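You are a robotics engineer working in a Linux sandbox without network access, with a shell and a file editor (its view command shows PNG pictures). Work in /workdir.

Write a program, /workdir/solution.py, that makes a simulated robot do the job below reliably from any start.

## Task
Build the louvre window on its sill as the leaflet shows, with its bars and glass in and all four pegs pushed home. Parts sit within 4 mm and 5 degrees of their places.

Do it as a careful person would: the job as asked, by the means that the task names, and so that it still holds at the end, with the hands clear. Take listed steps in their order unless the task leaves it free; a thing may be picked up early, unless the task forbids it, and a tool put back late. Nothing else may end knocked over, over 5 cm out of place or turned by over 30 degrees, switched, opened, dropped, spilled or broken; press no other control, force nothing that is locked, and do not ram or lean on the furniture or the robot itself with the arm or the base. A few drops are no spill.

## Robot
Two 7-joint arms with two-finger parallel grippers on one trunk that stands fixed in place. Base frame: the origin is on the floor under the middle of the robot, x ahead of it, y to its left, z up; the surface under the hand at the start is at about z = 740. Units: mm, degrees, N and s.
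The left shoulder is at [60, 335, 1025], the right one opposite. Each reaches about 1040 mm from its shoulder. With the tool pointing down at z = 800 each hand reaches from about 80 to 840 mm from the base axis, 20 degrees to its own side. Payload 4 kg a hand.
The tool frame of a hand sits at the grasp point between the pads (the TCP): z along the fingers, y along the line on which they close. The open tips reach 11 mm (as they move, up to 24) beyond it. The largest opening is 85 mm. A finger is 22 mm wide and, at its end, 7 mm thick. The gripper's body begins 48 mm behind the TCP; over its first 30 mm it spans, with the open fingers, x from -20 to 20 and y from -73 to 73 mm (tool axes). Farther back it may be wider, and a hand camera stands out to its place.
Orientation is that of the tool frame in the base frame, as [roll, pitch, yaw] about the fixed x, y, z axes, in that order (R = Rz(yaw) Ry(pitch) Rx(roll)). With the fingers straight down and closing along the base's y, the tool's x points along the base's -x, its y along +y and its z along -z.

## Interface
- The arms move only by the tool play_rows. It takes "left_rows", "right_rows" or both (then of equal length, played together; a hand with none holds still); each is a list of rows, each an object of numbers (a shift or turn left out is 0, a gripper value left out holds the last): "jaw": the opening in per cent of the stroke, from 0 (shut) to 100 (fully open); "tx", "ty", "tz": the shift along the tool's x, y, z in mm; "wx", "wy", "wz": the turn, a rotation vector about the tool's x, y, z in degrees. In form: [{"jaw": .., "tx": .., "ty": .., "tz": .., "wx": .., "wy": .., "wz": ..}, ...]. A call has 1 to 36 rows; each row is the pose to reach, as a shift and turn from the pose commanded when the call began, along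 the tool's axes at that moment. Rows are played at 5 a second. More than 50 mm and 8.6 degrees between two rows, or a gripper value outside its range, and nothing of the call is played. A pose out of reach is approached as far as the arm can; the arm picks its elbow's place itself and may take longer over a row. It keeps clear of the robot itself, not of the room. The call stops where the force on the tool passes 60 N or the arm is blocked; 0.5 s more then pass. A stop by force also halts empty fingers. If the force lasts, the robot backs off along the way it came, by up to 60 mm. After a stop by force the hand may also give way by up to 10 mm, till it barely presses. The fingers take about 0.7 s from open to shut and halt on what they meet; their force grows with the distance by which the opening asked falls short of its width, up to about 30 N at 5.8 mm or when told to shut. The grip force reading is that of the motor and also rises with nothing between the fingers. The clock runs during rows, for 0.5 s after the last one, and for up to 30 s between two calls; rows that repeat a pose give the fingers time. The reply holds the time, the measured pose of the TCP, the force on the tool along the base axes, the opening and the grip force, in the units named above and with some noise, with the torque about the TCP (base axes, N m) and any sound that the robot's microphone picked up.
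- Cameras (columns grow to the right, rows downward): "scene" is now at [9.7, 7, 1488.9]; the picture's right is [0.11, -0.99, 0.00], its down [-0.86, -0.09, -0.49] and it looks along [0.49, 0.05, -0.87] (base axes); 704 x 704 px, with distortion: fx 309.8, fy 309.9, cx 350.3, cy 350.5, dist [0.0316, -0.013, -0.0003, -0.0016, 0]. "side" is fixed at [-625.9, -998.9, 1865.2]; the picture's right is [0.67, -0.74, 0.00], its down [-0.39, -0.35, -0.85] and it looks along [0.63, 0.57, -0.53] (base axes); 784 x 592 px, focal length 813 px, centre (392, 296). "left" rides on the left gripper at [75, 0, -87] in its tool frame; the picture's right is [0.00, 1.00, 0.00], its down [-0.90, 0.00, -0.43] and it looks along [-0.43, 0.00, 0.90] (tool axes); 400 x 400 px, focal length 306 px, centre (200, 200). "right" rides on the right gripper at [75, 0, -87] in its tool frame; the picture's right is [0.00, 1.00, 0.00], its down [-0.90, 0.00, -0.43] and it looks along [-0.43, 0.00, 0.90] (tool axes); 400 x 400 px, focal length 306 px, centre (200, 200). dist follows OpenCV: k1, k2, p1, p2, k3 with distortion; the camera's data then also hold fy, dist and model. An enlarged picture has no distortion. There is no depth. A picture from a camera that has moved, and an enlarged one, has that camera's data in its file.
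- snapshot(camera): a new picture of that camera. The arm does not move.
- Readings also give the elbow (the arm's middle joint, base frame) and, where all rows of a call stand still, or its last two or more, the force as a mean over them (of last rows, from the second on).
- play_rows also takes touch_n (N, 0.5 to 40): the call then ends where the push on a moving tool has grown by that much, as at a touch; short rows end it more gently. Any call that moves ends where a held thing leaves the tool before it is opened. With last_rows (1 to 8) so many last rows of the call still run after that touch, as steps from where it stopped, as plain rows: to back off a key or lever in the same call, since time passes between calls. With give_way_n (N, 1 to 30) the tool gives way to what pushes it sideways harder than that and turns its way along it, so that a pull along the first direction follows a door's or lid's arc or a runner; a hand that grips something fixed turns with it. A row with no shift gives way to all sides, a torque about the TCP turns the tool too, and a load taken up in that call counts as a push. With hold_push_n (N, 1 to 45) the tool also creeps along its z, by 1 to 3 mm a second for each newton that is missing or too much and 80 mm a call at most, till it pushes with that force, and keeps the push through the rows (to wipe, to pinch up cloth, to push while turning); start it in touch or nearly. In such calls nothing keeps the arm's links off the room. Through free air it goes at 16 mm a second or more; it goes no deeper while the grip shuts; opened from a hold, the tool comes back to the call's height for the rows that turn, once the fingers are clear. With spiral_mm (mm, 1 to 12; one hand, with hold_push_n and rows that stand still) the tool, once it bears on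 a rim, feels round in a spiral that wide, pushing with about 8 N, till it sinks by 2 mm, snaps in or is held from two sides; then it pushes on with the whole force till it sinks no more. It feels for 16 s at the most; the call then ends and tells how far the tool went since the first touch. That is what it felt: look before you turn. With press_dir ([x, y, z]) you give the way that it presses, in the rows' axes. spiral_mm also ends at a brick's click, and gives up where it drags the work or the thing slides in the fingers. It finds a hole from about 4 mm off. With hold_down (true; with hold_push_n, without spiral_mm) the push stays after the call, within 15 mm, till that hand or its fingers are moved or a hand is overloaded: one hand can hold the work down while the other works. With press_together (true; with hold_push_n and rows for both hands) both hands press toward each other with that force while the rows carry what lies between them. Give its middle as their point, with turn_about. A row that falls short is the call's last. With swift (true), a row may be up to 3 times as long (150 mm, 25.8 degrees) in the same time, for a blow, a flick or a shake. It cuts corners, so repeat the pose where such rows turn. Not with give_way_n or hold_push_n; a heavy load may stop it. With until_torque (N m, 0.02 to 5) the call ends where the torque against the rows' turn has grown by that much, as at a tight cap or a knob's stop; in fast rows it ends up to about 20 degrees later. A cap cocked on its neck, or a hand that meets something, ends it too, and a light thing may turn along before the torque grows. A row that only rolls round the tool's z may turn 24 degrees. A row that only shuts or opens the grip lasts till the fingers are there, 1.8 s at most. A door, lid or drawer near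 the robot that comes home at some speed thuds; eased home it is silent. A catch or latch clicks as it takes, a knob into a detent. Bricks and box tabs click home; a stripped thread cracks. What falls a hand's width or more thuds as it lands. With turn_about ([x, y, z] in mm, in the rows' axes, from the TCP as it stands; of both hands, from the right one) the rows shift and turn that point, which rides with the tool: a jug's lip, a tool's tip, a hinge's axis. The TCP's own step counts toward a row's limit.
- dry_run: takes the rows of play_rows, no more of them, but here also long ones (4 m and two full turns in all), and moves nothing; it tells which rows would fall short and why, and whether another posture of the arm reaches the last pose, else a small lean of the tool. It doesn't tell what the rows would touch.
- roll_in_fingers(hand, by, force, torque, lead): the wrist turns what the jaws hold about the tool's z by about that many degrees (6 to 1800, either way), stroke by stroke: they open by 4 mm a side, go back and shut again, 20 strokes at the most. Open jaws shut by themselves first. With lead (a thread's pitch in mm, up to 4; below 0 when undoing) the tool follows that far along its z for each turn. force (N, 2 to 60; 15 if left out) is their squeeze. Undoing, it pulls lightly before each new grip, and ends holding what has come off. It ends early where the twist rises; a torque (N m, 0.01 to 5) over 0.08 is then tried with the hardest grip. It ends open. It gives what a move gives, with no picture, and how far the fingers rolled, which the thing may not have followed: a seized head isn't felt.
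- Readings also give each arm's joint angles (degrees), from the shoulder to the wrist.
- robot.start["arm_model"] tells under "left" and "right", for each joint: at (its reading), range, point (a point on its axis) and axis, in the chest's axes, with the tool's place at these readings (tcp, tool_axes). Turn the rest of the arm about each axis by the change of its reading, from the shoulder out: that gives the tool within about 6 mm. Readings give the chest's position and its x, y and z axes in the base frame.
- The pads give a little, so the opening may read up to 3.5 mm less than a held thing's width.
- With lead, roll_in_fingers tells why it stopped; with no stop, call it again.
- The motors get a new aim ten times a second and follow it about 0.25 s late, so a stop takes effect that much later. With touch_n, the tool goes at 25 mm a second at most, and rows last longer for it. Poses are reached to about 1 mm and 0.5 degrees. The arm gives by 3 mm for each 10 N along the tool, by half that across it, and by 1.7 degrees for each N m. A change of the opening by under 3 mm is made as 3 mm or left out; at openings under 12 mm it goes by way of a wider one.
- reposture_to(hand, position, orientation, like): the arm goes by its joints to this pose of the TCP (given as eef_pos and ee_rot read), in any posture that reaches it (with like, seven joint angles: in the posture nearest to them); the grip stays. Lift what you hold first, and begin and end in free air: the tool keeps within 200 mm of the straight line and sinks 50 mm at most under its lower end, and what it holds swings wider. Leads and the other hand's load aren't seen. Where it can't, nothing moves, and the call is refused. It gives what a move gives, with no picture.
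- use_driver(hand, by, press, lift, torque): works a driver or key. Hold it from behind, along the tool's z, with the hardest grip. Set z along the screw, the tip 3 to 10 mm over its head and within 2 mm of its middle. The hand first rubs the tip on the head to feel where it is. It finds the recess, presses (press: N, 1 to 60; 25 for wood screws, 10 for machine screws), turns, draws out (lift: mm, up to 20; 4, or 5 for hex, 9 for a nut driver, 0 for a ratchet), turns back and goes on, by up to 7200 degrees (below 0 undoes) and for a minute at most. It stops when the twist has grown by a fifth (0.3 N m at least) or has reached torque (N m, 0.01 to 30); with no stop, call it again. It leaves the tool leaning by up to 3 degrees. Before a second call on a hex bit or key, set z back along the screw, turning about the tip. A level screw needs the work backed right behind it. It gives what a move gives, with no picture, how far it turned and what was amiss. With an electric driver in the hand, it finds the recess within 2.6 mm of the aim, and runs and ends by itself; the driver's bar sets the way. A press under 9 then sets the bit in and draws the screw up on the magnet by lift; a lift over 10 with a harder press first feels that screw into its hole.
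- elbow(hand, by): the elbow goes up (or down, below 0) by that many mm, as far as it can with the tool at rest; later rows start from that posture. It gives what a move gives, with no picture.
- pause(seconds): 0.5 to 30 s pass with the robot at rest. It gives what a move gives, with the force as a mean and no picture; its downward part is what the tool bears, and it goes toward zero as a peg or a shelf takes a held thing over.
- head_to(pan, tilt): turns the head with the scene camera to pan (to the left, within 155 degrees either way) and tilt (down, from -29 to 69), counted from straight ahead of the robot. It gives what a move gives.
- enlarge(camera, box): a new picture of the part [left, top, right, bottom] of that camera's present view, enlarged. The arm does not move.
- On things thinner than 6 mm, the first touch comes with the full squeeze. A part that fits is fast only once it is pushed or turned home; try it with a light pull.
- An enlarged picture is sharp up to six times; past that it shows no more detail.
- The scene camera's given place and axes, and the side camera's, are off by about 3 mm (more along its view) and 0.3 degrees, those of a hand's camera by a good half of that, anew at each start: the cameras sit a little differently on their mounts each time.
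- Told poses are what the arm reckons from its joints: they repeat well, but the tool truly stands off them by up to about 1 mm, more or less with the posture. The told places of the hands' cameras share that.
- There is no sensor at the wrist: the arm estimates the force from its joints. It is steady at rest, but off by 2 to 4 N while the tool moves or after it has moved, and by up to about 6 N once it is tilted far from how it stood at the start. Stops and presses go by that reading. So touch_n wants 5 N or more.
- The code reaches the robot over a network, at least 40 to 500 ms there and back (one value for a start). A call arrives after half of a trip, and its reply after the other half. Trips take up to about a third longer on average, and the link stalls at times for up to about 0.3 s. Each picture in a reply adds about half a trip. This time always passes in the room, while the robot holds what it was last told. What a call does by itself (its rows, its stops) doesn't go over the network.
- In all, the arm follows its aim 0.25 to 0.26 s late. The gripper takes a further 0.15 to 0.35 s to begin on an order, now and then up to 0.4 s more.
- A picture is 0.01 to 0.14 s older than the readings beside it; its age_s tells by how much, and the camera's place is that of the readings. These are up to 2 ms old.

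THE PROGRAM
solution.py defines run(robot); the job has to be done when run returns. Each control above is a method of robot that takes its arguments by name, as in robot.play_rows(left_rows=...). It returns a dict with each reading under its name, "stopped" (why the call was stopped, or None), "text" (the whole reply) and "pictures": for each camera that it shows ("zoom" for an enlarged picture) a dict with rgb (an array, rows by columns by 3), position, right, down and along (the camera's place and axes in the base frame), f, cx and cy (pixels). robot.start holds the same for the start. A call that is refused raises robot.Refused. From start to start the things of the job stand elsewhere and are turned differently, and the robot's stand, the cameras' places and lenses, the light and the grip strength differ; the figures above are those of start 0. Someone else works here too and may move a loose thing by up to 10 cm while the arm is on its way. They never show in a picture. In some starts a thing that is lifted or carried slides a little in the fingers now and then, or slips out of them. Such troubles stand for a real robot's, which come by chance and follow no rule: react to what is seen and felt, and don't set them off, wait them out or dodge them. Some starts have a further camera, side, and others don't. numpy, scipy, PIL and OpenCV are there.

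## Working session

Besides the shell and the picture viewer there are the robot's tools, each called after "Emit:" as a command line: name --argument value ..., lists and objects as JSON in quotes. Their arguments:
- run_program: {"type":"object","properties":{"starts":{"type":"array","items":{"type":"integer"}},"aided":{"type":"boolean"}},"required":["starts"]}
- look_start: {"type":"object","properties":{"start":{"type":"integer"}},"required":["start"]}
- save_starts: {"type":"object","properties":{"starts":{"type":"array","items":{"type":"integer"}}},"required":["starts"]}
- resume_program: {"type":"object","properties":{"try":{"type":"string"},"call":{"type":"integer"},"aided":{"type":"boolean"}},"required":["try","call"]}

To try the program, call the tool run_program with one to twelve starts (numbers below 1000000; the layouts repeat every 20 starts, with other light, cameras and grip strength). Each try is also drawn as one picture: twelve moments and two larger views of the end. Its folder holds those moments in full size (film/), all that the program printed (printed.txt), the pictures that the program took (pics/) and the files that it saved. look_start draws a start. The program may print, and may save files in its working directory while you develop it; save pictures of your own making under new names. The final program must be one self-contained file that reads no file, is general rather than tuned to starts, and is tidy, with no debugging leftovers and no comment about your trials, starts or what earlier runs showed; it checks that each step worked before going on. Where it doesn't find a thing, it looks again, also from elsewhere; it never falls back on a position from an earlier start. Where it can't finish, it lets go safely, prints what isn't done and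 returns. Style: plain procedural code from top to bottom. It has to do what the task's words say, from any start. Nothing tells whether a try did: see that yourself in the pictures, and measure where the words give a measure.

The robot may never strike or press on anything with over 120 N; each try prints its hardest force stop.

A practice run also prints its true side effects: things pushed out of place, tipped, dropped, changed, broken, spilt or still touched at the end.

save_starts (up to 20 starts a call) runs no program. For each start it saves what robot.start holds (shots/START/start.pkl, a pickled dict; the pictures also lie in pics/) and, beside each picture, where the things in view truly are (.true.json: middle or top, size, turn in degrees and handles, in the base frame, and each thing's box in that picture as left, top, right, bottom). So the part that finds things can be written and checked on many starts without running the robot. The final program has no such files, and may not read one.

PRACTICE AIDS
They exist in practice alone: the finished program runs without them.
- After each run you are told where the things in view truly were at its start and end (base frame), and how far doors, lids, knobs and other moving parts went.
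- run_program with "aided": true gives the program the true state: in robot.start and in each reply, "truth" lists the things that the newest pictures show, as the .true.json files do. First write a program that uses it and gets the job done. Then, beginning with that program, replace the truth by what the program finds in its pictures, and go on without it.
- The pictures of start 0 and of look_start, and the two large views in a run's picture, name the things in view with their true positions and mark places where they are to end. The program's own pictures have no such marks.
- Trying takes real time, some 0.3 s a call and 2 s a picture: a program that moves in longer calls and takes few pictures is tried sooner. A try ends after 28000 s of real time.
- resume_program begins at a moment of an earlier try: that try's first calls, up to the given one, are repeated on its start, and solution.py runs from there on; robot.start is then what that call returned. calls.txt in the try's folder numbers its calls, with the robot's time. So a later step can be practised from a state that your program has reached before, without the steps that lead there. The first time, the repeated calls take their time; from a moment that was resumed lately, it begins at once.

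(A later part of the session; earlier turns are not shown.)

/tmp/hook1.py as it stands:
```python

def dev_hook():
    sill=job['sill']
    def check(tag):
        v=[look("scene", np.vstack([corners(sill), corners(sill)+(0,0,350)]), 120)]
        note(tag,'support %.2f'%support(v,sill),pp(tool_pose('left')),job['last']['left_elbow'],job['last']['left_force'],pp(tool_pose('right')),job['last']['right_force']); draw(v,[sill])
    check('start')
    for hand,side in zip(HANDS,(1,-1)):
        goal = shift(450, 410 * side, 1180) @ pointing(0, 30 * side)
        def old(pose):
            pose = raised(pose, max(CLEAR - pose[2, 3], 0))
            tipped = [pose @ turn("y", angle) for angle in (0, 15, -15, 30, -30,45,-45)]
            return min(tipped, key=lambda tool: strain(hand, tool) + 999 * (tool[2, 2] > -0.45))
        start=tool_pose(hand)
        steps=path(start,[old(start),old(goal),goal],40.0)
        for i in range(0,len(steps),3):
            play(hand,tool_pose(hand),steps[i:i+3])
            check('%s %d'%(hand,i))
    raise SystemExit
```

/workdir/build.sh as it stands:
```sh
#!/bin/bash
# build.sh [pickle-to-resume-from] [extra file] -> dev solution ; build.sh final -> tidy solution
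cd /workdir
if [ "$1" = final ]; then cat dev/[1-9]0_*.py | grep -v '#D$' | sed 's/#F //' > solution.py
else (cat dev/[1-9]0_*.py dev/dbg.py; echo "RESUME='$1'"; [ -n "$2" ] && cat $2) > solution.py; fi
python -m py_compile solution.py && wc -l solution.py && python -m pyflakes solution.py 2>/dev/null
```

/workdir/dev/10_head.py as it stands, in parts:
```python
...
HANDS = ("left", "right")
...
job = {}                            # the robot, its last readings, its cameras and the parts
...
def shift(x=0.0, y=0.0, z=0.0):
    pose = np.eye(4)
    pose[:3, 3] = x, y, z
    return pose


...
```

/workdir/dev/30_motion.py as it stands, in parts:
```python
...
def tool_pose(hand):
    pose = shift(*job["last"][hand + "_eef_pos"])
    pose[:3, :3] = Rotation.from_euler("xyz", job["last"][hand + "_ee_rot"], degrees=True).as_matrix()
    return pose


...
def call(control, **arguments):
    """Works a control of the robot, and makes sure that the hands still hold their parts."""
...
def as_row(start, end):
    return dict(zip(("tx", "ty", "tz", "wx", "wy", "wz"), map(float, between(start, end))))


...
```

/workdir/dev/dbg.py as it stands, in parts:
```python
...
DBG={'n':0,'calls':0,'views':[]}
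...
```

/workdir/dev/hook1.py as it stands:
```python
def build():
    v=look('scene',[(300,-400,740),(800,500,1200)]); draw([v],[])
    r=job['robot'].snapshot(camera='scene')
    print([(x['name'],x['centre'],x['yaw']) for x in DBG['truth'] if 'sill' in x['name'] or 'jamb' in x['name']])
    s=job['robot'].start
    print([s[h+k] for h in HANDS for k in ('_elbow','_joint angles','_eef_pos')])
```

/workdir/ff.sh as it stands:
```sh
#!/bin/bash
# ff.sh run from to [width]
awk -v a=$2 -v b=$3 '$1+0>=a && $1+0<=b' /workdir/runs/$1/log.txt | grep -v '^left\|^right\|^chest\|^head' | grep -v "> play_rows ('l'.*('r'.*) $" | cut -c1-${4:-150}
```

```bash
cd /workdir && cat >> dev/hook1.py <<'EOF'
    print(s['text'])
EOF
./build.sh /workdir/runs/050_start86/job_peg2_1.pkl dev/hook1.py; ./ff.sh 050_start81 276 300 200; sed -n 280,300p runs/050_start81/calls.txt
```

```text
1907 solution.py
278 check 278 0.81 178 0.97
281 backed [13.8 -0.5 -2.6] [3.4 -1.3 0.5] [14.2, 71.0, -39.6, 45.7, 22.2, 61.9, 59.0] [445.9, 239.0, 1165.9]
284 sight [283, 284] [0.1 0.2 -0.1 0.1 0.4 0.3] held [0.99] [0.99 0.00] anchors [1.00 1.00] ['[-0.2 0.3 -0.5]', '[0.0 -0.0 0.0]']
285 lined [-0.40 0.31 -0.24] [-0.41 0.23 -0.16] [13.6, 48.4, -43.4, 110.8, 70.6, 44.6, 72.6]
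285 in [-35.42 0.41 -0.04 -0.41 0.23 -0.16] [-3.5 -0.4 0.8]
286    > play_rows ('r', '[469.1 -62.0 774.3]', '[-1.0 0.8 3.7]', 15.2) stopped in row 15 (right hand): TOUCH
287 in [-11.03 -0.89 -2.54 -0.70 0.52 1.16] [-0.1 0.9 3.5]
287 press [0.0 0.0 0.0 0.0 0.0 0.0] [0.0 0.0 0.0 0.0 0.0 0.0] [0.0 0.0 0.0 0.0 0.0 0.0] [-179.9, -19.0, -95.4] [-179.5, 13.8, 176.4]
288 press [-0.2 0.0 0.1 0.0 0.0 0.0] [0.2 0.0 -0.1 2.2 -0.2 -0.0] [-0.1 0.1 0.1 -5.9 0.5 0.3] [-179.9, -19.0, -95.4] [-179.5, 13.6, 176.4]
289 press [1.1 0.1 0.3 0.1 0.0 0.0] [-0.8 -0.1 -0.3 4.5 -0.4 0.0] [-0.4 -1.6 0.4 -9.5 -0.6 1.3] [-179.9, -19.1, -95.4] [-179.4, 13.5, 176.5]
290 press [-0.5 0.0 0.2 0.5 -0.1 -0.2] [-0.9 -0.2 -0.3 6.2 -0.8 0.4] [1.2 -2.0 -1.1 -12.4 0.4 1.3] [-179.8, -19.1, -95.3] [-179.5, 13.4, 176.6]
291 press [1.4 1.0 0.7 2.6 -0.6 -0.6] [-2.0 -1.5 -1.1 8.3 -0.7 1.1] [2.3 0.7 0.1 -14.7 -0.5 1.3] [-179.7, -19.0, -95.3] [-179.4, 13.1, 176.7]
292 eased 1.3 of 0.0 [1.5 0.7 0.5 3.0 -0.5 -1.4] [-0.1 0.0 -0.7 0.6 -0.1 -0.4] [10.8, 50.6, -44.3, 107.2, 70.1, 45.9, 78.7]
298 spot sill [298] [586.5 72.0 780.0][-0.00 0.00 -4.16] [-6.8 3.9 -0.0 -0.0 -0.0 1.1] 0.42
299 spot sill [299] [565.7 79.6 780.0][0.00 0.00 4.55] [-28.2 9.6 0.0 -0.0 0.0 9.8] 0.90
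300 spot sill [300] [565.9 79.7 780.0][0.00 0.00 4.56] [0.2 -0.0 0.0 0.0 0.0 0.0] 0.96
280 501.8 s play_rows
281 504.0 s play_rows
282 505.0 s play_rows
283 505.1 s enlarge
284 505.2 s enlarge
285 506.9 s play_rows
286 510.5 s play_rows
287 511.5 s pause
288 512.5 s play_rows
289 513.5 s play_rows
290 514.5 s play_rows
291 515.5 s play_rows
292 517.9 s play_rows
293 519.2 s play_rows
294 520.4 s play_rows
295 522.8 s play_rows
296 528.5 s play_rows
297 533.3 s play_rows
298 533.4 s enlarge
299 533.9 s enlarge
300 534.9 s enlarge
```

Emit:
resume_program --try "050_start86" --call 346 --aided true

```text
start 86: the program ran to its end; ended at 686 s after 2 calls; force stops 0; side effects: none; picture: runs/060_start86/film.png
truly, at the start (base frame, mm): window sill middle [592.0, 39.0, 760.0], turned -92.0 degrees; left jamb middle [459.0, 322.0, 885.0], turned -93.0 degrees; right jamb middle [580.0, 328.0, 885.0], turned -93.0 degrees; burglar bar middle [455.0, -211.0, 875.0], turned -89.0 degrees; burglar bar middle [497.0, -204.0, 875.0], turned -89.0 degrees; burglar bar middle [539.0, -209.0, 875.0], turned -89.0 degrees; burglar bar middle [581.0, -202.0, 875.0], turned -89.0 degrees; burglar bar middle [622.0, -207.0, 875.0], turned -89.0 degrees; glass blade middle [518.0, 525.0, 788.0], turned 22.0 degrees; glass blade middle [531.0, 491.0, 788.0], turned 22.0 degrees; glass blade middle [544.0, 458.0, 788.0], turned 22.0 degrees; head rail middle [371.0, 36.0, 756.0], turned -91.0 degrees; frame peg middle [540.0, -300.0, 763.0], turned -95.0 degrees; frame peg middle [537.0, -332.0, 763.0], turned -95.0 degrees; frame peg middle [534.0, -364.0, 763.0], turned -95.0 degrees; frame peg middle [531.0, -396.0, 763.0], turned -95.0 degrees
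truly, at the end (base frame, mm): window sill middle [565.0, 44.0, 760.0], turned -82.0 degrees; left jamb middle [513.0, 171.0, 885.0], turned -82.0 degrees; right jamb middle [551.0, -92.0, 885.0], turned -82.0 degrees; burglar bar middle [542.0, 132.0, 877.0], turned -73.0 degrees; burglar bar middle [549.0, 88.0, 877.0], turned -73.0 degrees; burglar bar middle [554.0, 42.0, 877.0], turned -73.0 degrees; burglar bar middle [561.0, 1.0, 877.0], turned -73.0 degrees; burglar bar middle [567.0, -42.0, 877.0], turned -73.0 degrees; glass blade middle [518.0, 525.0, 788.0], turned 22.0 degrees; glass blade middle [531.0, 491.0, 788.0], turned 22.0 degrees; glass blade middle [544.0, 458.0, 788.0], turned 22.0 degrees; head rail middle [371.0, 36.0, 756.0], turned -91.0 degrees; frame peg middle [540.0, -301.0, 763.0], turned -95.0 degrees; frame peg middle [537.0, -333.0, 763.0], turned -96.0 degrees; frame peg middle [497.0, -114.0, 756.0], turned 53.0 degrees; frame peg middle [501.0, 175.0, 765.0], turned -82.0 degrees
[('window sill', [565.0, 44.0, 760.0], -82.0), ('left jamb', [513.0, 171.0, 885.0], -82.0), ('right jamb', [551.0, -92.0, 885.0], -82.0)]
[[448.1, 244.0, 1161.9], [13.4, 71.5, -36.0, 46.5, 10.2, 56.1, 64.5], [662.4, -93.7, 784.2], [321.1, -242.0, 1343.2], [20.0, 41.3, -28.2, 119.0, 78.7, 32.0, 65.2], [453.5, -92.8, 779.4]]
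time_s: 685.0
left_eef_pos: [662.4, -93.7, 784.2]
left_ee_rot: [179.6, -27.2, -92.8]
left_force: [-1.2, -0.1, 1.3]
left_wrist_torque: [0.14, -0.3, -0.02]
left_width: 0.0
left_grip_force: 22.8
left_joint angles: [13.4, 71.5, -36.0, 46.5, 10.2, 56.1, 64.5]
left_elbow: [448.1, 244.0, 1161.9]
right_eef_pos: [453.5, -92.8, 779.4]
right_ee_rot: [180.0, 19.8, 177.0]
right_force: [1.1, 2.0, -0.6]
right_wrist_torque: [-0.57, 0.21, -0.09]
right_width: 0.0
right_grip_force: 20.8
right_joint angles: [20.0, 41.3, -28.2, 119.0, 78.7, 32.0, 65.2]
right_elbow: [321.1, -242.0, 1343.2]
left joints allow a turn about the tool's z of: [120.0, -260.0]
right joints allow a turn about the tool's z of: [360.0, -110.0]
chest position: [0.0, 0.0, 1024.9]
chest axes: [[1.0, 0.0, 0.0], [0.0, 1.0, 0.0], [0.0, 0.0, 1.0]]
head pan, tilt: [8.1, 47.2]
Not in place: head rail, glass blade, glass blade, glass blade, peg, peg, peg.
```

```bash
cd /workdir && python - <<'EOF'
import re,glob
for f in sorted(glob.glob('runs/*/log.txt')):
    for l in open(f):
        m=re.match(r'(\d+) spot (sill|head rail|bar rack|peg block|jamb stand|rack of glass) \[.*?\] \[(.*?)\]\[(.*?)\] \[(.*?)\] ([\d.]+)',l)
        if m and int(m[1])>45:
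            d=[float(x) for x in m[5].split()]
            if (d[0]**2+d[1]**2)**.5>12 and float(m[6])>0.7: print(f[5:-8],l.strip())
EOF
```

```text
026_start46 191 spot sill [191] [566.7 48.5 780.0][-0.00 0.00 0.78] [-26.3 9.2 0.0 -0.0 -0.0 3.3] 0.94
026_start47 254 spot sill [254] [556.8 55.5 780.0][-0.00 0.00 9.18] [-29.2 6.7 0.0 -0.0 -0.0 10.8] 0.94
035_start41 307 spot sill [307] [570.8 65.1 780.0][0.00 0.00 -0.62] [-33.8 3.7 -0.0 0.0 0.0 2.1] 0.89
035_start47 263 spot sill [263] [556.2 56.1 780.0][0.00 -0.00 9.60] [-29.8 7.1 -0.0 -0.0 -0.0 11.6] 0.89
038_start59 193 spot jamb stand [193] [496.2 289.7 780.0][0.00 0.00 9.21] [-4.1 -20.4 -0.0 0.0 0.0 10.6] 0.91
038_start70 295 spot jamb stand [295] [465.0 321.6 780.0][0.00 0.00 4.62] [1.9 16.4 -0.0 0.0 0.0 6.6] 0.89
040_start79 293 spot sill [293] [570.5 63.7 780.0][0.00 0.00 -0.20] [-12.1 4.3 0.0 0.0 0.0 5.2] 0.89
043_start66 347 spot sill [347] [561.9 44.3 780.0][0.00 0.00 8.12] [-31.3 2.8 0.0 -0.0 0.0 11.2] 0.93
050_start80 267 spot sill [267] [516.9 -14.2 780.0][-0.00 0.00 -0.32] [-11.7 -77.1 -0.0 -0.0 0.0 3.1] 0.90
050_start81 265 spot sill [265] [592.9 67.5 780.0][-0.00 0.00 -5.25] [-9.0 8.2 -0.0 0.0 0.0 -3.0] 0.93
050_start81 299 spot sill [299] [565.7 79.6 780.0][0.00 0.00 4.55] [-28.2 9.6 0.0 -0.0 0.0 9.8] 0.90
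050_start86 365 spot sill [365] [565.4 43.5 780.0][0.00 0.00 8.30] [-29.7 2.8 0.0 -0.0 -0.0 11.1] 0.86
```

```bash
cd /workdir && cat > dev/hook1.py <<'EOF'
def tr(tag):
    job['robot'].snapshot(camera='scene'); s=job['last']
    print(tag,s['time_s'],[(x['centre'][:2],x['yaw']) for x in DBG['truth'] if 'sill' in x['name']],[s[h+k] for h in HANDS for k in ('_eef_pos','_force','_width')],s['left_joint angles'])
def build():
    tools=[tool_pose(h) for h in HANDS]
    steps=np.array([[0,-.015,-.015],[4.2,-0.2,-0.22]])
    rows={h+'_rows':[as_row(tools[i],shift(*k*steps[i])@tools[i]) for k in (.7,1)] for i,h in enumerate(HANDS)}
    print(job['last']['time_s'])
    call('play_rows',**rows); tr('a')
    call('play_rows',**rows); tr('b')
EOF
./build.sh /workdir/runs/050_start86/job_peg2_1.pkl dev/hook1.py; ./ff.sh 050_start80 228 268 200; sed -n 228,266p runs/050_start80/calls.txt | awk '{printf "%s:%s ", $1, $2}'
```

```text
1910 solution.py
229 reposture right [-11.7, 11.8, 0.6, 68.7, -0.4, 99.3, 162.2] [144.1, -352.9, 1436.8]
230     -> [-49.0, 20.2, -59.2, 66.7, 17.8, 102.3, 145.0] [146.0, -442.1, 1421.1] [449.6 -410.1 1179.7][-179.80 -0.20 149.80]
231 spot sill [231] [533.2 62.1 780.0][-0.00 0.00 -3.43] [0.4 0.1 -0.0 -0.0 0.0 -0.2] 0.97
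231 inspect peg 231 [-41.9 1.0 0.0 0.0 0.0 -0.6] [0.62 1.00] 0.75
232 spot sill [232] [533.2 62.1 780.0][-0.00 0.00 -3.43] [0.0 -0.0 -0.0 -0.0 0.0 -0.0] 0.97
232 inspect peg 232 [-41.9 1.0 0.0 0.0 -0.0 -0.6] [0.52 1.00] 0.74
232 ==== SAVE peg1_1 call 232
233 spot head rail [233] [522.2 318.0 812.0][-0.00 -0.00 -89.93] [0.1 0.1 -0.0 -0.0 -0.0 0.0] 0.93
234 spot head rail [234] [522.1 318.1 812.0][-0.00 -0.00 -89.94] [-0.1 -0.1 -0.0 -0.0 -0.0 -0.0] 0.98
236 check 236 0.89 358 0.96
239 check 239 0.94 71 1.00
242 backed [12.4 0.4 -2.0] [1.6 0.6 -1.2] [-4.2, 56.0, -34.9, 77.2, 34.7, 57.3, 56.1] [406.1, 362.0, 1263.1]
246 press [0.0 0.0 0.0 0.0 0.0 0.0] [0.0 0.0 0.0 0.0 0.0 0.0] [0.0 0.0 0.0 0.0 0.0 0.0] [-179.7, 0.2, -93.7] [160.0, 18.6, 169.9]
247 press [0.0 0.0 0.0 2.7 0.7 0.4] [0.0 0.0 0.0 -0.5 -0.8 -0.4] [0.0 0.1 0.1 -0.7 -0.6 -0.9] [-179.7, 0.2, -93.7] [160.0, 18.6, 169.9]
248 press [-0.8 -0.2 -0.1 6.5 -0.4 -0.2] [0.8 0.2 0.1 -0.1 -0.5 -0.1] [-1.5 0.9 3.0 -0.7 -0.8 -0.3] [-179.9, 0.2, -93.7] [160.0, 18.6, 169.9]
249 press [0.4 -0.1 -0.2 10.7 -1.1 -0.1] [0.8 0.3 0.7 -0.2 -0.2 -0.2] [-2.2 1.1 2.3 -0.5 -0.4 -0.6] [-179.8, 0.2, -93.7] [160.0, 18.6, 169.9]
250 press [0.4 0.0 -0.2 15.3 -1.5 -0.4] [0.2 0.4 1.2 -0.6 0.1 0.1] [-2.2 1.1 2.3 -0.4 0.0 -1.1] [-179.8, 0.2, -93.7] [160.0, 18.6, 169.9]
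251 press [-0.7 -0.2 0.9 19.0 -1.0 -0.5] [0.7 0.8 0.5 -0.0 -0.3 0.2] [-1.5 -1.4 2.1 -0.7 -0.4 -0.7] [-179.8, 0.2, -93.7] [160.0, 18.6, 169.9]
252 press [0.3 -0.2 1.1 22.9 -1.7 -0.3] [0.7 0.6 0.2 0.2 -0.0 0.2] [-2.4 -0.2 1.9 -1.1 -0.1 -0.7] [-179.9, 0.2, -93.7] [160.0, 18.6, 169.9]
253 press [0.3 -0.2 1.2 27.4 -2.3 -0.1] [0.3 0.7 -0.2 -0.1 0.5 0.0] [-2.4 -0.2 2.0 -1.8 0.3 -0.4] [-179.8, 0.2, -93.7] [160.0, 18.6, 169.9]
254 press [-0.5 -0.2 -0.1 32.1 -1.8 0.0] [0.6 0.7 0.8 -0.5 0.1 -0.1] [-2.5 0.3 1.4 -2.3 -0.1 -0.7] [-179.8, 0.2, -93.7] [160.0, 18.6, 169.9]
255 press [0.2 -0.1 0.1 35.8 -2.1 -0.1] [0.6 0.7 0.9 -0.1 0.0 -0.1] [-1.7 0.0 2.0 -2.4 -0.1 -0.4] [-179.9, 0.2, -93.7] [160.0, 18.6, 169.9]
256 press [0.3 -0.1 1.2 39.4 -2.3 0.4] [0.2 0.8 0.0 0.5 -0.1 -0.6] [-1.6 0.2 1.7 -1.6 0.0 -0.5] [-179.8, 0.2, -93.7] [160.0, 18.6, 169.9]
257 press [-0.6 -0.2 0.2 44.4 -2.4 -0.2] [0.7 1.0 0.7 -0.3 -0.3 -0.3] [-2.4 -0.6 2.3 -1.0 -0.1 -0.5] [-179.8, 0.2, -93.7] [160.0, 18.6, 169.9]
258 press [0.4 -0.2 0.4 48.3 -3.2 -0.2] [0.6 0.9 0.7 0.0 0.1 -0.3] [-3.8 -0.9 1.6 -1.5 0.3 0.1] [-179.9, 0.2, -93.7] [160.0, 18.6, 169.9]
259 press [-0.6 -0.1 1.2 52.7 -3.6 0.2] [0.9 0.8 -0.0 -0.2 0.4 -0.6] [-2.7 -1.0 0.8 -1.4 -0.2 -0.7] [-179.8, 0.2, -93.7] [160.0, 18.6, 169.9]
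260 press [0.7 -0.1 0.4 56.9 -3.1 -0.8] [0.5 0.6 0.3 -0.2 -0.1 0.2] [-1.8 -0.8 0.8 -1.0 -0.6 -0.8] [-179.9, 0.2, -93.7] [160.0, 18.6, 169.9]
261 eased 56.3 of 47.9 [0.2 -0.3 -0.1 56.8 -3.0 -0.5] [-2.0 -1.4 0.8 -1.1 -0.5 -0.7] [38.7, 55.7, -32.7, 88.7, 74.8, 33.7, 58.0]
266 spot sill [266] [529.8 70.0 780.0][-0.00 0.00 -6.80] [-3.9 7.7 -0.0 0.0 0.0 -3.4] 0.33
267 spot sill [267] [516.9 -14.2 780.0][-0.00 0.00 -0.32] [-11.7 -77.1 -0.0 -0.0 0.0 3.1] 0.90
268 spot sill [268] [517.1 -14.1 780.0][-0.00 0.00 -0.30] [0.1 0.1 -0.0 -0.0 0.0 0.0] 0.98
228:423.1 229:429.1 230:432.7 231:432.9 232:433.7 233:434.5 234:435.6 235:440.9 236:441.1 237:443.8 238:446.7 239:446.8 240:449.5 241:451.8 242:454.0 243:456.5 244:457.5 245:458.8 246:459.9 247:460.9 248:462.0 249:463.1 250:464.1 251:465.2 252:466.2 253:467.3 254:468.4 255:469.4 256:470.5 257:471.6 258:472.6 259:473.7 260:474.8 261:477.2 262:478.5 263:480.9 264:485.6 265:491.7 266:491.9 
```

Emit:
resume_program --try "050_start86" --call 345 --aided true

```text
start 86: the program ran to its end; ended at 687 s after 4 calls; force stops 0; side effects: none; picture: runs/061_start86/film.png
truly, at the start (base frame, mm): window sill middle [592.0, 39.0, 760.0], turned -92.0 degrees; left jamb middle [459.0, 322.0, 885.0], turned -93.0 degrees; right jamb middle [580.0, 328.0, 885.0], turned -93.0 degrees; burglar bar middle [455.0, -211.0, 875.0], turned -89.0 degrees; burglar bar middle [497.0, -204.0, 875.0], turned -89.0 degrees; burglar bar middle [539.0, -209.0, 875.0], turned -89.0 degrees; burglar bar middle [581.0, -202.0, 875.0], turned -89.0 degrees; burglar bar middle [622.0, -207.0, 875.0], turned -89.0 degrees; glass blade middle [518.0, 525.0, 788.0], turned 22.0 degrees; glass blade middle [531.0, 491.0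, 788.0], turned 22.0 degrees; glass blade middle [544.0, 458.0, 788.0], turned 22.0 degrees; head rail middle [371.0, 36.0, 756.0], turned -91.0 degrees; frame peg middle [540.0, -300.0, 763.0], turned -95.0 degrees; frame peg middle [537.0, -332.0, 763.0], turned -95.0 degrees; frame peg middle [534.0, -364.0, 763.0], turned -95.0 degrees; frame peg middle [531.0, -396.0, 763.0], turned -95.0 degrees
truly, at the end (base frame, mm): window sill middle [565.0, 44.0, 760.0], turned -82.0 degrees; left jamb middle [513.0, 171.0, 885.0], turned -82.0 degrees; right jamb middle [551.0, -92.0, 885.0], turned -82.0 degrees; burglar bar middle [542.0, 132.0, 877.0], turned -73.0 degrees; burglar bar middle [549.0, 88.0, 877.0], turned -73.0 degrees; burglar bar middle [554.0, 42.0, 877.0], turned -73.0 degrees; burglar bar middle [561.0, 1.0, 877.0], turned -73.0 degrees; burglar bar middle [567.0, -42.0, 877.0], turned -73.0 degrees; glass blade middle [518.0, 525.0, 788.0], turned 22.0 degrees; glass blade middle [531.0, 491.0, 788.0], turned 22.0 degrees; glass blade middle [544.0, 458.0, 788.0], turned 22.0 degrees; head rail middle [371.0, 36.0, 756.0], turned -91.0 degrees; frame peg middle [540.0, -301.0, 763.0], turned -95.0 degrees; frame peg middle [537.0, -333.0, 763.0], turned -96.0 degrees; frame peg middle [497.0, -114.0, 756.0], turned 53.0 degrees; frame peg middle [501.0, 175.0, 765.0], turned -82.0 degrees
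683.1
a 685.0 [([565.0, 44.0], -82.0)] [[662.4, -93.7, 784.2], [-1.3, -0.1, 1.3], 0.0, [453.5, -92.8, 779.5], [1.0, 2.1, -0.6], 0.0] [13.4, 71.5, -36.0, 46.5, 10.2, 56.1, 64.5]
b 686.4 [([565.0, 44.0], -82.0)] [[662.4, -93.8, 784.4], [-1.7, -0.2, 1.5], 0.0, [457.6, -93.0, 779.2], [0.2, 1.5, -1.0], 0.0] [13.4, 71.5, -36.0, 46.5, 10.2, 56.1, 64.5]
Not in place: head rail, glass blade, glass blade, glass blade, peg, peg, peg.
```

```bash
cd /workdir && cat > dev/hook1.py <<'EOF'
def tr(tag):
    job['robot'].snapshot(camera='scene'); s=job['last']
    print(tag,s['time_s'],[(x['centre'][:2],x['yaw']) for x in DBG['truth'] if 'sill' in x['name']],[s[h+k] for h in HANDS for k in ('_eef_pos','_force','_width')],s['left_joint angles'])
def build():
    tools=[tool_pose(h) for h in HANDS]
    steps=np.array([[0,-.015,-.015],[4.2,-0.2,-0.22]])
    rows={h+'_rows':[as_row(tools[i],shift(*k*steps[i])@tools[i]) for k in (.7,1)] for i,h in enumerate(HANDS)}
    print(job['last']['time_s'])
    call('pause',seconds=2); tr('pause')
    call('play_rows',left_rows=rows['left_rows']); tr('left')
    call('play_rows',right_rows=rows['right_rows']); tr('right')
    call('play_rows',**rows); tr('both')
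EOF
./build.sh /workdir/runs/050_start86/job_peg2_1.pkl dev/hook1.py
```

```text
1912 solution.py
```

Emit:
resume_program --try "050_start86" --call 345 --aided true

```text
start 86: the program ran to its end; ended at 691 s after 8 calls; force stops 0; side effects: vent peg2 is still touched; vent sill is still touched; picture: runs/062_start86/film.png
truly, at the start (base frame, mm): window sill middle [592.0, 39.0, 760.0], turned -92.0 degrees; left jamb middle [459.0, 322.0, 885.0], turned -93.0 degrees; right jamb middle [580.0, 328.0, 885.0], turned -93.0 degrees; burglar bar middle [455.0, -211.0, 875.0], turned -89.0 degrees; burglar bar middle [497.0, -204.0, 875.0], turned -89.0 degrees; burglar bar middle [539.0, -209.0, 875.0], turned -89.0 degrees; burglar bar middle [581.0, -202.0, 875.0], turned -89.0 degrees; burglar bar middle [622.0, -207.0, 875.0], turned -89.0 degrees; glass blade middle [518.0, 525.0, 788.0], turned 22.0 degrees; glass blade middle [531.0, 491.0, 788.0], turned 22.0 degrees; glass blade middle [544.0, 458.0, 788.0], turned 22.0 degrees; head rail middle [371.0, 36.0, 756.0], turned -91.0 degrees; frame peg middle [540.0, -300.0, 763.0], turned -95.0 degrees; frame peg middle [537.0, -332.0, 763.0], turned -95.0 degrees; frame peg middle [534.0, -364.0, 763.0], turned -95.0 degrees; frame peg middle [531.0, -396.0, 763.0], turned -95.0 degrees
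truly, at the end (base frame, mm): window sill middle [596.0, 40.0, 760.0], turned -92.0 degrees; left jamb middle [568.0, 173.0, 885.0], turned -92.0 degrees; right jamb middle [556.0, -92.0, 885.0], turned -92.0 degrees; burglar bar middle [586.0, 128.0, 877.0], turned -82.0 degrees; burglar bar middle [584.0, 84.0, 877.0], turned -81.0 degrees; burglar bar middle [586.0, 40.0, 877.0], turned -84.0 degrees; burglar bar middle [584.0, -4.0, 877.0], turned -84.0 degrees; burglar bar middle [582.0, -51.0, 877.0], turned -84.0 degrees; glass blade middle [518.0, 525.0, 788.0], turned 22.0 degrees; glass blade middle [531.0, 491.0, 788.0], turned 22.0 degrees; glass blade middle [544.0, 458.0, 788.0], turned 22.0 degrees; head rail middle [371.0, 36.0, 756.0], turned -91.0 degrees; frame peg middle [540.0, -301.0, 763.0], turned -95.0 degrees; frame peg middle [537.0, -333.0, 763.0], turned -96.0 degrees; frame peg middle [503.0, -95.0, 764.0], turned -93.0 degrees; frame peg middle [557.0, 180.0, 765.0], turned -93.0 degrees
683.1
pause 685.8 [([595.0, 40.0], -93.0)] [[662.6, -93.7, 784.3], [-0.5, -1.0, 2.0], 0.0, [449.8, -92.4, 779.7], [-0.8, 2.4, -1.8], 0.0] [13.4, 71.5, -36.0, 46.5, 10.2, 56.1, 64.5]
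left 687.4 [([595.0, 40.0], -93.0)] [[662.6, -93.7, 784.3], [-0.5, -1.0, 2.1], 0.0, [449.8, -92.4, 779.7], [-0.8, 2.4, -1.7], 0.0] [13.4, 71.5, -36.0, 46.5, 10.2, 56.1, 64.5]
right 688.8 [([595.0, 40.0], -93.0)] [[662.6, -93.7, 784.3], [-0.1, -1.1, 1.9], 0.0, [450.3, -92.4, 778.6], [-7.1, 1.8, -0.7], 0.0] [13.4, 71.5, -36.0, 46.5, 10.2, 56.1, 64.5]
both 690.3 [([596.0, 40.0], -92.0)] [[664.0, -93.4, 784.7], [2.5, -1.2, 1.4], 0.0, [452.5, -93.3, 777.5], [-10.0, 1.1, -1.5], 0.0] [13.4, 71.5, -36.0, 46.4, 10.3, 56.0, 64.5]
Not in place: head rail, glass blade, glass blade, glass blade, peg, peg, peg.
```

```bash
cd /workdir && cat > dev/hook1.py <<'EOF'
def tr(tag):
    job['robot'].snapshot(camera='scene'); s=job['last']
    print(tag,s['time_s'],[(x['centre'][:2],x['yaw']) for x in DBG['truth'] if 'sill' in x['name']],[s[h+k] for h in HANDS for k in ('_eef_pos','_force','_width')],s['left_joint angles'])
def build():
    tools=[tool_pose(h) for h in HANDS]
    steps=np.array([[0,-.015,-.015],[-4.2,-0.2,-0.22]])
    rows={h+'_rows':[as_row(tools[i],shift(*k*steps[i])@tools[i]) for k in (.7,1)] for i,h in enumerate(HANDS)}
    print(job['last']['time_s'])
    call('play_rows',right_rows=rows['right_rows']); tr('right back')
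EOF
./build.sh /workdir/runs/050_start86/job_peg2_1.pkl dev/hook1.py
```

```text
1909 solution.py
```

Emit:
resume_program --try "050_start86" --call 345 --aided true

```text
start 86: the program ran to its end; ended at 685 s after 2 calls; force stops 0; side effects: vent sill is still touched; picture: runs/063_start86/film.png
truly, at the start (base frame, mm): window sill middle [592.0, 39.0, 760.0], turned -92.0 degrees; left jamb middle [459.0, 322.0, 885.0], turned -93.0 degrees; right jamb middle [580.0, 328.0, 885.0], turned -93.0 degrees; burglar bar middle [455.0, -211.0, 875.0], turned -89.0 degrees; burglar bar middle [497.0, -204.0, 875.0], turned -89.0 degrees; burglar bar middle [539.0, -209.0, 875.0], turned -89.0 degrees; burglar bar middle [581.0, -202.0, 875.0], turned -89.0 degrees; burglar bar middle [622.0, -207.0, 875.0], turned -89.0 degrees; glass blade middle [518.0, 525.0, 788.0], turned 22.0 degrees; glass blade middle [531.0, 491.0, 788.0], turned 22.0 degrees; glass blade middle [544.0, 458.0, 788.0], turned 22.0 degrees; head rail middle [371.0, 36.0, 756.0], turned -91.0 degrees; frame peg middle [540.0, -300.0, 763.0], turned -95.0 degrees; frame peg middle [537.0, -332.0, 763.0], turned -95.0 degrees; frame peg middle [534.0, -364.0, 763.0], turned -95.0 degrees; frame peg middle [531.0, -396.0, 763.0], turned -95.0 degrees
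truly, at the end (base frame, mm): window sill middle [595.0, 40.0, 760.0], turned -93.0 degrees; left jamb middle [568.0, 173.0, 885.0], turned -93.0 degrees; right jamb middle [554.0, -91.0, 885.0], turned -93.0 degrees; burglar bar middle [586.0, 128.0, 877.0], turned -82.0 degrees; burglar bar middle [584.0, 84.0, 877.0], turned -81.0 degrees; burglar bar middle [585.0, 40.0, 877.0], turned -84.0 degrees; burglar bar middle [583.0, -4.0, 877.0], turned -85.0 degrees; burglar bar middle [580.0, -51.0, 877.0], turned -84.0 degrees; glass blade middle [518.0, 525.0, 788.0], turned 22.0 degrees; glass blade middle [531.0, 491.0, 788.0], turned 22.0 degrees; glass blade middle [544.0, 458.0, 788.0], turned 22.0 degrees; head rail middle [371.0, 36.0, 756.0], turned -91.0 degrees; frame peg middle [540.0, -301.0, 763.0], turned -95.0 degrees; frame peg middle [537.0, -333.0, 763.0], turned -96.0 degrees; frame peg middle [501.0, -95.0, 765.0], turned -93.0 degrees; frame peg middle [557.0, 180.0, 765.0], turned -93.0 degrees
683.1
right back 684.2 [([595.0, 40.0], -93.0)] [[662.6, -93.7, 784.3], [-0.5, -0.9, 2.1], 0.0, [446.1, -93.2, 779.8], [1.6, 2.1, 0.2], 0.0] [13.4, 71.5, -36.0, 46.5, 10.2, 56.1, 64.5]
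Not in place: head rail, glass blade, glass blade, glass blade, peg, peg, peg.
```

```bash
cd /workdir && sed -i "s/call('play_rows',right_rows=rows\['right_rows'\]); tr('right back')/call('play_rows',**rows); tr('both, right back')/" dev/hook1.py && ./build.sh /workdir/runs/050_start86/job_peg2_1.pkl dev/hook1.py
```

```text
1909 solution.py
```

Emit:
resume_program --try "050_start86" --call 345 --aided true

```text
start 86: the program ran to its end; ended at 685 s after 2 calls; force stops 0; side effects: vent sill is still touched; picture: runs/064_start86/film.png
truly, at the start (base frame, mm): window sill middle [592.0, 39.0, 760.0], turned -92.0 degrees; left jamb middle [459.0, 322.0, 885.0], turned -93.0 degrees; right jamb middle [580.0, 328.0, 885.0], turned -93.0 degrees; burglar bar middle [455.0, -211.0, 875.0], turned -89.0 degrees; burglar bar middle [497.0, -204.0, 875.0], turned -89.0 degrees; burglar bar middle [539.0, -209.0, 875.0], turned -89.0 degrees; burglar bar middle [581.0, -202.0, 875.0], turned -89.0 degrees; burglar bar middle [622.0, -207.0, 875.0], turned -89.0 degrees; glass blade middle [518.0, 525.0, 788.0], turned 22.0 degrees; glass blade middle [531.0, 491.0, 788.0], turned 22.0 degrees; glass blade middle [544.0, 458.0, 788.0], turned 22.0 degrees; head rail middle [371.0, 36.0, 756.0], turned -91.0 degrees; frame peg middle [540.0, -300.0, 763.0], turned -95.0 degrees; frame peg middle [537.0, -332.0, 763.0], turned -95.0 degrees; frame peg middle [534.0, -364.0, 763.0], turned -95.0 degrees; frame peg middle [531.0, -396.0, 763.0], turned -95.0 degrees
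truly, at the end (base frame, mm): window sill middle [595.0, 40.0, 760.0], turned -93.0 degrees; left jamb middle [568.0, 173.0, 885.0], turned -93.0 degrees; right jamb middle [554.0, -91.0, 885.0], turned -93.0 degrees; burglar bar middle [586.0, 128.0, 877.0], turned -82.0 degrees; burglar bar middle [584.0, 84.0, 877.0], turned -81.0 degrees; burglar bar middle [585.0, 40.0, 877.0], turned -84.0 degrees; burglar bar middle [583.0, -4.0, 877.0], turned -85.0 degrees; burglar bar middle [580.0, -51.0, 877.0], turned -84.0 degrees; glass blade middle [518.0, 525.0, 788.0], turned 22.0 degrees; glass blade middle [531.0, 491.0, 788.0], turned 22.0 degrees; glass blade middle [544.0, 458.0, 788.0], turned 22.0 degrees; head rail middle [371.0, 36.0, 756.0], turned -91.0 degrees; frame peg middle [540.0, -301.0, 763.0], turned -95.0 degrees; frame peg middle [537.0, -333.0, 763.0], turned -96.0 degrees; frame peg middle [501.0, -95.0, 765.0], turned -93.0 degrees; frame peg middle [557.0, 180.0, 765.0], turned -93.0 degrees
683.1
both, right back 684.2 [([595.0, 40.0], -93.0)] [[662.6, -93.7, 784.3], [-0.5, -0.9, 2.1], 0.0, [446.1, -93.2, 779.8], [1.6, 2.1, 0.2], 0.0] [13.4, 71.5, -36.0, 46.5, 10.2, 56.1, 64.5]
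Not in place: head rail, glass blade, glass blade, glass blade, peg, peg, peg.
```

```bash
cd /workdir && ls runs/061_start86/film runs/061_start86; cat runs/061_start86/calls.txt | tail -5
```

```text
runs/061_start86:
calls.txt
film
film.png
pics
printed.txt
solution.py

runs/061_start86/film:
00_680s.png
01_680s.png
02_685s.png
03_685s.png
04_685s.png
05_685s.png
06_687s.png
07_687s.png
08_687s.png
09_687s.png
10_687s.png
11_687s.png
345 683.1 s play_rows
346 685.0 s play_rows
347 685.2 s snapshot
348 686.4 s play_rows
349 686.7 s snapshot
```

View /workdir/runs/061_start86/film.png

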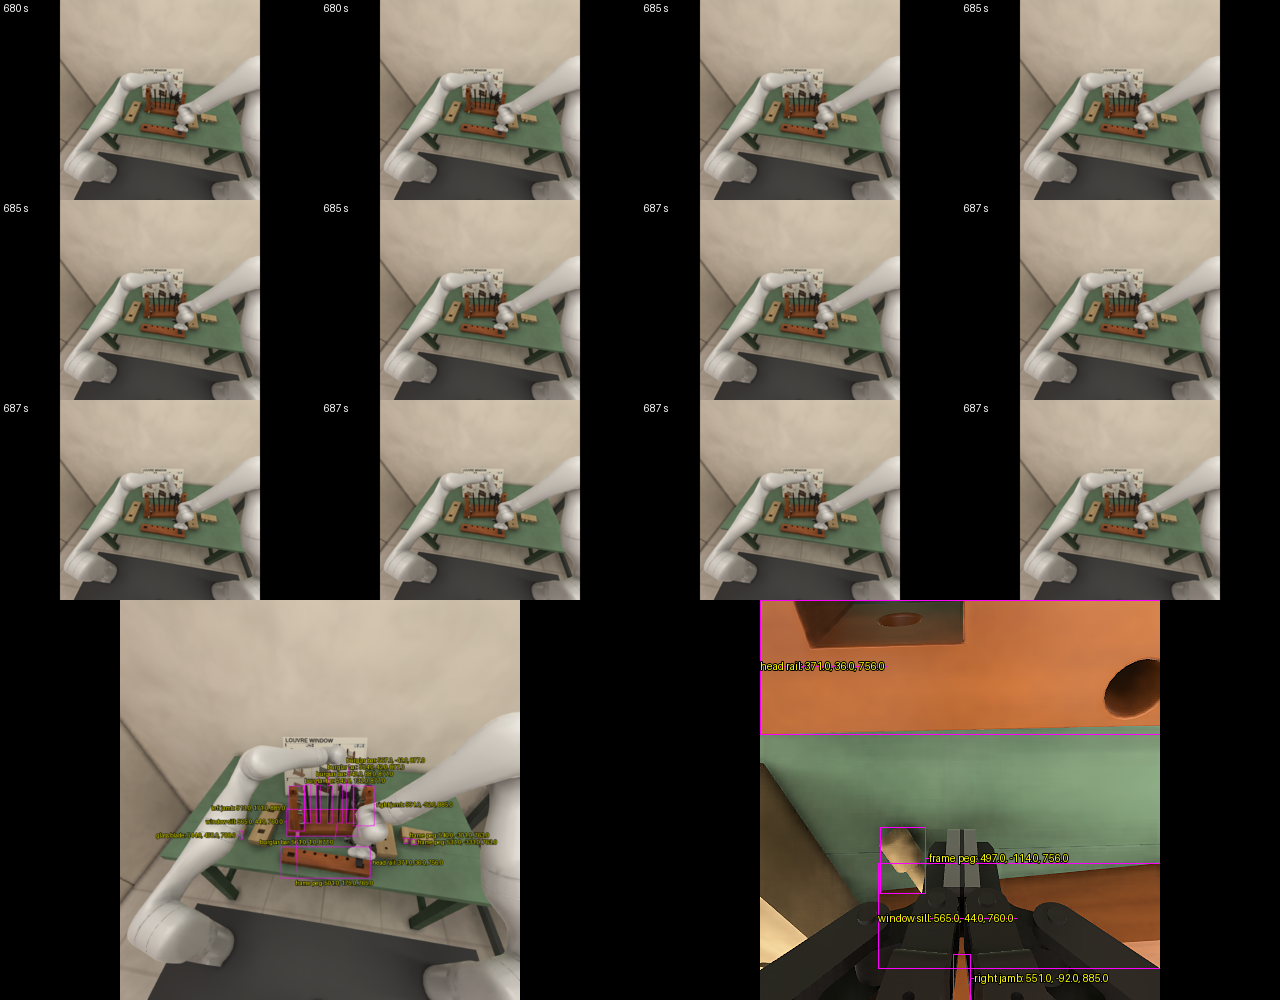

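```bash
cd /workdir && cat > dev/hook1.py <<'EOF'
def tr(tag):
    job['robot'].snapshot(camera='scene'); s=job['last']
    print(tag,s['time_s'],[(x['centre'][:2],x['yaw']) for x in DBG['truth'] if 'sill' in x['name']],[s[h+k] for h in HANDS for k in ('_eef_pos','_force','_width','_joint angles','_elbow')])
def build():
    tools=[tool_pose(h) for h in HANDS]
    steps=np.array([[0,-.015,-.015],[4.2,-0.2,-0.22]])
    rows={h+'_rows':[as_row(tools[i],shift(*k*steps[i])@tools[i]) for k in (.7,)] for i,h in enumerate(HANDS)}
    print(job['last']['time_s'])
    call('play_rows',**rows); tr('both, one row')
EOF
./build.sh /workdir/runs/050_start86/job_peg2_1.pkl dev/hook1.py
```

```text
1909 solution.py
```

Emit:
resume_program --try "050_start86" --call 345 --aided true

```text
start 86: the program ran to its end; ended at 684 s after 2 calls; force stops 0; side effects: vent peg2 is still touched; vent sill is still touched; picture: runs/065_start86/film.png
truly, at the start (base frame, mm): window sill middle [592.0, 39.0, 760.0], turned -92.0 degrees; left jamb middle [459.0, 322.0, 885.0], turned -93.0 degrees; right jamb middle [580.0, 328.0, 885.0], turned -93.0 degrees; burglar bar middle [455.0, -211.0, 875.0], turned -89.0 degrees; burglar bar middle [497.0, -204.0, 875.0], turned -89.0 degrees; burglar bar middle [539.0, -209.0, 875.0], turned -89.0 degrees; burglar bar middle [581.0, -202.0, 875.0], turned -89.0 degrees; burglar bar middle [622.0, -207.0, 875.0], turned -89.0 degrees; glass blade middle [518.0, 525.0, 788.0], turned 22.0 degrees; glass blade middle [531.0, 491.0, 788.0], turned 22.0 degrees; glass blade middle [544.0, 458.0, 788.0], turned 22.0 degrees; head rail middle [371.0, 36.0, 756.0], turned -91.0 degrees; frame peg middle [540.0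, -300.0, 763.0], turned -95.0 degrees; frame peg middle [537.0, -332.0, 763.0], turned -95.0 degrees; frame peg middle [534.0, -364.0, 763.0], turned -95.0 degrees; frame peg middle [531.0, -396.0, 763.0], turned -95.0 degrees
truly, at the end (base frame, mm): window sill middle [595.0, 40.0, 760.0], turned -93.0 degrees; left jamb middle [568.0, 173.0, 885.0], turned -93.0 degrees; right jamb middle [554.0, -91.0, 885.0], turned -93.0 degrees; burglar bar middle [586.0, 128.0, 877.0], turned -82.0 degrees; burglar bar middle [584.0, 84.0, 877.0], turned -81.0 degrees; burglar bar middle [585.0, 40.0, 877.0], turned -84.0 degrees; burglar bar middle [583.0, -4.0, 877.0], turned -85.0 degrees; burglar bar middle [580.0, -51.0, 877.0], turned -84.0 degrees; glass blade middle [518.0, 525.0, 788.0], turned 22.0 degrees; glass blade middle [531.0, 491.0, 788.0], turned 22.0 degrees; glass blade middle [544.0, 458.0, 788.0], turned 22.0 degrees; head rail middle [371.0, 36.0, 756.0], turned -91.0 degrees; frame peg middle [540.0, -301.0, 763.0], turned -95.0 degrees; frame peg middle [537.0, -333.0, 763.0], turned -96.0 degrees; frame peg middle [501.0, -95.0, 764.0], turned -93.0 degrees; frame peg middle [557.0, 180.0, 765.0], turned -93.0 degrees
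683.1
both, one row 684.0 [([595.0, 40.0], -93.0)] [[662.6, -93.7, 784.3], [-0.2, -1.2, 1.8], 0.0, [13.4, 71.5, -36.0, 46.5, 10.2, 56.1, 64.5], [448.1, 244.0, 1161.9], [450.3, -92.2, 779.0], [-5.4, 3.2, -2.0], 0.0, [20.0, 41.2, -28.4, 119.2, 78.3, 32.1, 65.5], [321.1, -241.9, 1342.9]]
Not in place: head rail, glass blade, glass blade, glass blade, peg, peg, peg.
```

```bash
cd /workdir && cat > dev/hook1.py <<'EOF'
def tr(tag):
    job['robot'].snapshot(camera='scene'); s=job['last']
    print(tag,s['time_s'],[(x['centre'][:2],x['yaw']) for x in DBG['truth'] if 'sill' in x['name']],[s[h+k] for h in HANDS for k in ('_eef_pos','_force','_width')])
def build():
    tools=[tool_pose(h) for h in HANDS]
    steps=np.array([[0,-.015,-.015],[4.2,-0.2,-0.22]])
    rows={h+'_rows':[as_row(tools[i],shift(*k*steps[i])@tools[i]) for k in (.7,1)] for i,h in enumerate(HANDS)}
    print(job['last']['time_s'])
    call('pause',seconds=2); tr('pause')
    call('play_rows',**rows); tr('both')
EOF
./build.sh /workdir/runs/050_start86/job_peg2_1.pkl dev/hook1.py
```

```text
1910 solution.py
```

Emit:
resume_program --try "050_start86" --call 345 --aided true

```text
start 86: the program ran to its end; ended at 688 s after 4 calls; force stops 0; side effects: vent peg2 is still touched; vent sill is still touched; picture: runs/066_start86/film.png
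truly, at the start (base frame, mm): window sill middle [592.0, 39.0, 760.0], turned -92.0 degrees; left jamb middle [459.0, 322.0, 885.0], turned -93.0 degrees; right jamb middle [580.0, 328.0, 885.0], turned -93.0 degrees; burglar bar middle [455.0, -211.0, 875.0], turned -89.0 degrees; burglar bar middle [497.0, -204.0, 875.0], turned -89.0 degrees; burglar bar middle [539.0, -209.0, 875.0], turned -89.0 degrees; burglar bar middle [581.0, -202.0, 875.0], turned -89.0 degrees; burglar bar middle [622.0, -207.0, 875.0], turned -89.0 degrees; glass blade middle [518.0, 525.0, 788.0], turned 22.0 degrees; glass blade middle [531.0, 491.0, 788.0], turned 22.0 degrees; glass blade middle [544.0, 458.0, 788.0], turned 22.0 degrees; head rail middle [371.0, 36.0, 756.0], turned -91.0 degrees; frame peg middle [540.0, -300.0, 763.0], turned -95.0 degrees; frame peg middle [537.0, -332.0, 763.0], turned -95.0 degrees; frame peg middle [534.0, -364.0, 763.0], turned -95.0 degrees; frame peg middle [531.0, -396.0, 763.0], turned -95.0 degrees
truly, at the end (base frame, mm): window sill middle [595.0, 40.0, 760.0], turned -93.0 degrees; left jamb middle [568.0, 173.0, 885.0], turned -93.0 degrees; right jamb middle [554.0, -91.0, 885.0], turned -93.0 degrees; burglar bar middle [586.0, 128.0, 877.0], turned -82.0 degrees; burglar bar middle [584.0, 84.0, 877.0], turned -81.0 degrees; burglar bar middle [585.0, 40.0, 877.0], turned -84.0 degrees; burglar bar middle [583.0, -4.0, 877.0], turned -85.0 degrees; burglar bar middle [580.0, -51.0, 877.0], turned -84.0 degrees; glass blade middle [518.0, 525.0, 788.0], turned 22.0 degrees; glass blade middle [531.0, 491.0, 788.0], turned 22.0 degrees; glass blade middle [544.0, 458.0, 788.0], turned 22.0 degrees; head rail middle [371.0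, 36.0, 756.0], turned -91.0 degrees; frame peg middle [540.0, -301.0, 763.0], turned -95.0 degrees; frame peg middle [537.0, -333.0, 763.0], turned -96.0 degrees; frame peg middle [501.0, -95.0, 764.0], turned -93.0 degrees; frame peg middle [557.0, 180.0, 765.0], turned -93.0 degrees
683.1
pause 685.8 [([595.0, 40.0], -93.0)] [[662.6, -93.7, 784.3], [-0.5, -1.0, 2.0], 0.0, [449.8, -92.4, 779.7], [-0.8, 2.4, -1.8], 0.0]
both 687.4 [([595.0, 40.0], -93.0)] [[662.6, -93.7, 784.4], [-0.2, -1.0, 2.0], 0.0, [450.2, -92.4, 778.5], [-6.1, 2.4, -1.3], 0.0]
Not in place: head rail, glass blade, glass blade, glass blade, peg, peg, peg.
```

```bash
cd /workdir && cat > dev/hook1.py <<'EOF'
def tr(tag):
    job['robot'].snapshot(camera='scene'); s=job['last']
    print(tag,s['time_s'],[(x['centre'][:2],x['yaw']) for x in DBG['truth'] if 'sill' in x['name']],[s[h+k] for h in HANDS for k in ('_eef_pos','_force','_width')])
def build():
    tools=[tool_pose(h) for h in HANDS]
    steps=np.array([[0,-.015,-.015],[4.2,-0.2,-0.22]])
    rows={h+'_rows':[as_row(tools[i],shift(*k*steps[i])@tools[i]) for k in (.7,1)] for i,h in enumerate(HANDS)}
    print(job['last']['time_s'])
    call('play_rows',right_rows=rows['right_rows']); tr('right')
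EOF
./build.sh /workdir/runs/050_start86/job_peg2_1.pkl dev/hook1.py
```

```text
1909 solution.py
```

Emit:
resume_program --try "050_start86" --call 345 --aided true

```text
start 86: the program ran to its end; ended at 685 s after 2 calls; force stops 0; side effects: none; picture: runs/067_start86/film.png
truly, at the start (base frame, mm): window sill middle [592.0, 39.0, 760.0], turned -92.0 degrees; left jamb middle [459.0, 322.0, 885.0], turned -93.0 degrees; right jamb middle [580.0, 328.0, 885.0], turned -93.0 degrees; burglar bar middle [455.0, -211.0, 875.0], turned -89.0 degrees; burglar bar middle [497.0, -204.0, 875.0], turned -89.0 degrees; burglar bar middle [539.0, -209.0, 875.0], turned -89.0 degrees; burglar bar middle [581.0, -202.0, 875.0], turned -89.0 degrees; burglar bar middle [622.0, -207.0, 875.0], turned -89.0 degrees; glass blade middle [518.0, 525.0, 788.0], turned 22.0 degrees; glass blade middle [531.0, 491.0, 788.0], turned 22.0 degrees; glass blade middle [544.0, 458.0, 788.0], turned 22.0 degrees; head rail middle [371.0, 36.0, 756.0], turned -91.0 degrees; frame peg middle [540.0, -300.0, 763.0], turned -95.0 degrees; frame peg middle [537.0, -332.0, 763.0], turned -95.0 degrees; frame peg middle [534.0, -364.0, 763.0], turned -95.0 degrees; frame peg middle [531.0, -396.0, 763.0], turned -95.0 degrees
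truly, at the end (base frame, mm): window sill middle [565.0, 44.0, 760.0], turned -82.0 degrees; left jamb middle [513.0, 171.0, 885.0], turned -82.0 degrees; right jamb middle [551.0, -92.0, 885.0], turned -82.0 degrees; burglar bar middle [542.0, 132.0, 877.0], turned -73.0 degrees; burglar bar middle [549.0, 88.0, 877.0], turned -73.0 degrees; burglar bar middle [554.0, 42.0, 877.0], turned -73.0 degrees; burglar bar middle [561.0, 1.0, 877.0], turned -73.0 degrees; burglar bar middle [567.0, -42.0, 877.0], turned -73.0 degrees; glass blade middle [518.0, 525.0, 788.0], turned 22.0 degrees; glass blade middle [531.0, 491.0, 788.0], turned 22.0 degrees; glass blade middle [544.0, 458.0, 788.0], turned 22.0 degrees; head rail middle [371.0, 36.0, 756.0], turned -91.0 degrees; frame peg middle [540.0, -301.0, 763.0], turned -95.0 degrees; frame peg middle [537.0, -333.0, 763.0], turned -96.0 degrees; frame peg middle [497.0, -114.0, 756.0], turned 53.0 degrees; frame peg middle [501.0, 175.0, 765.0], turned -82.0 degrees
683.1
right 685.0 [([565.0, 44.0], -82.0)] [[662.4, -93.7, 784.2], [-1.3, -0.1, 1.3], 0.0, [453.5, -92.8, 779.5], [1.0, 2.1, -0.6], 0.0]
Not in place: head rail, glass blade, glass blade, glass blade, peg, peg, peg.
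```

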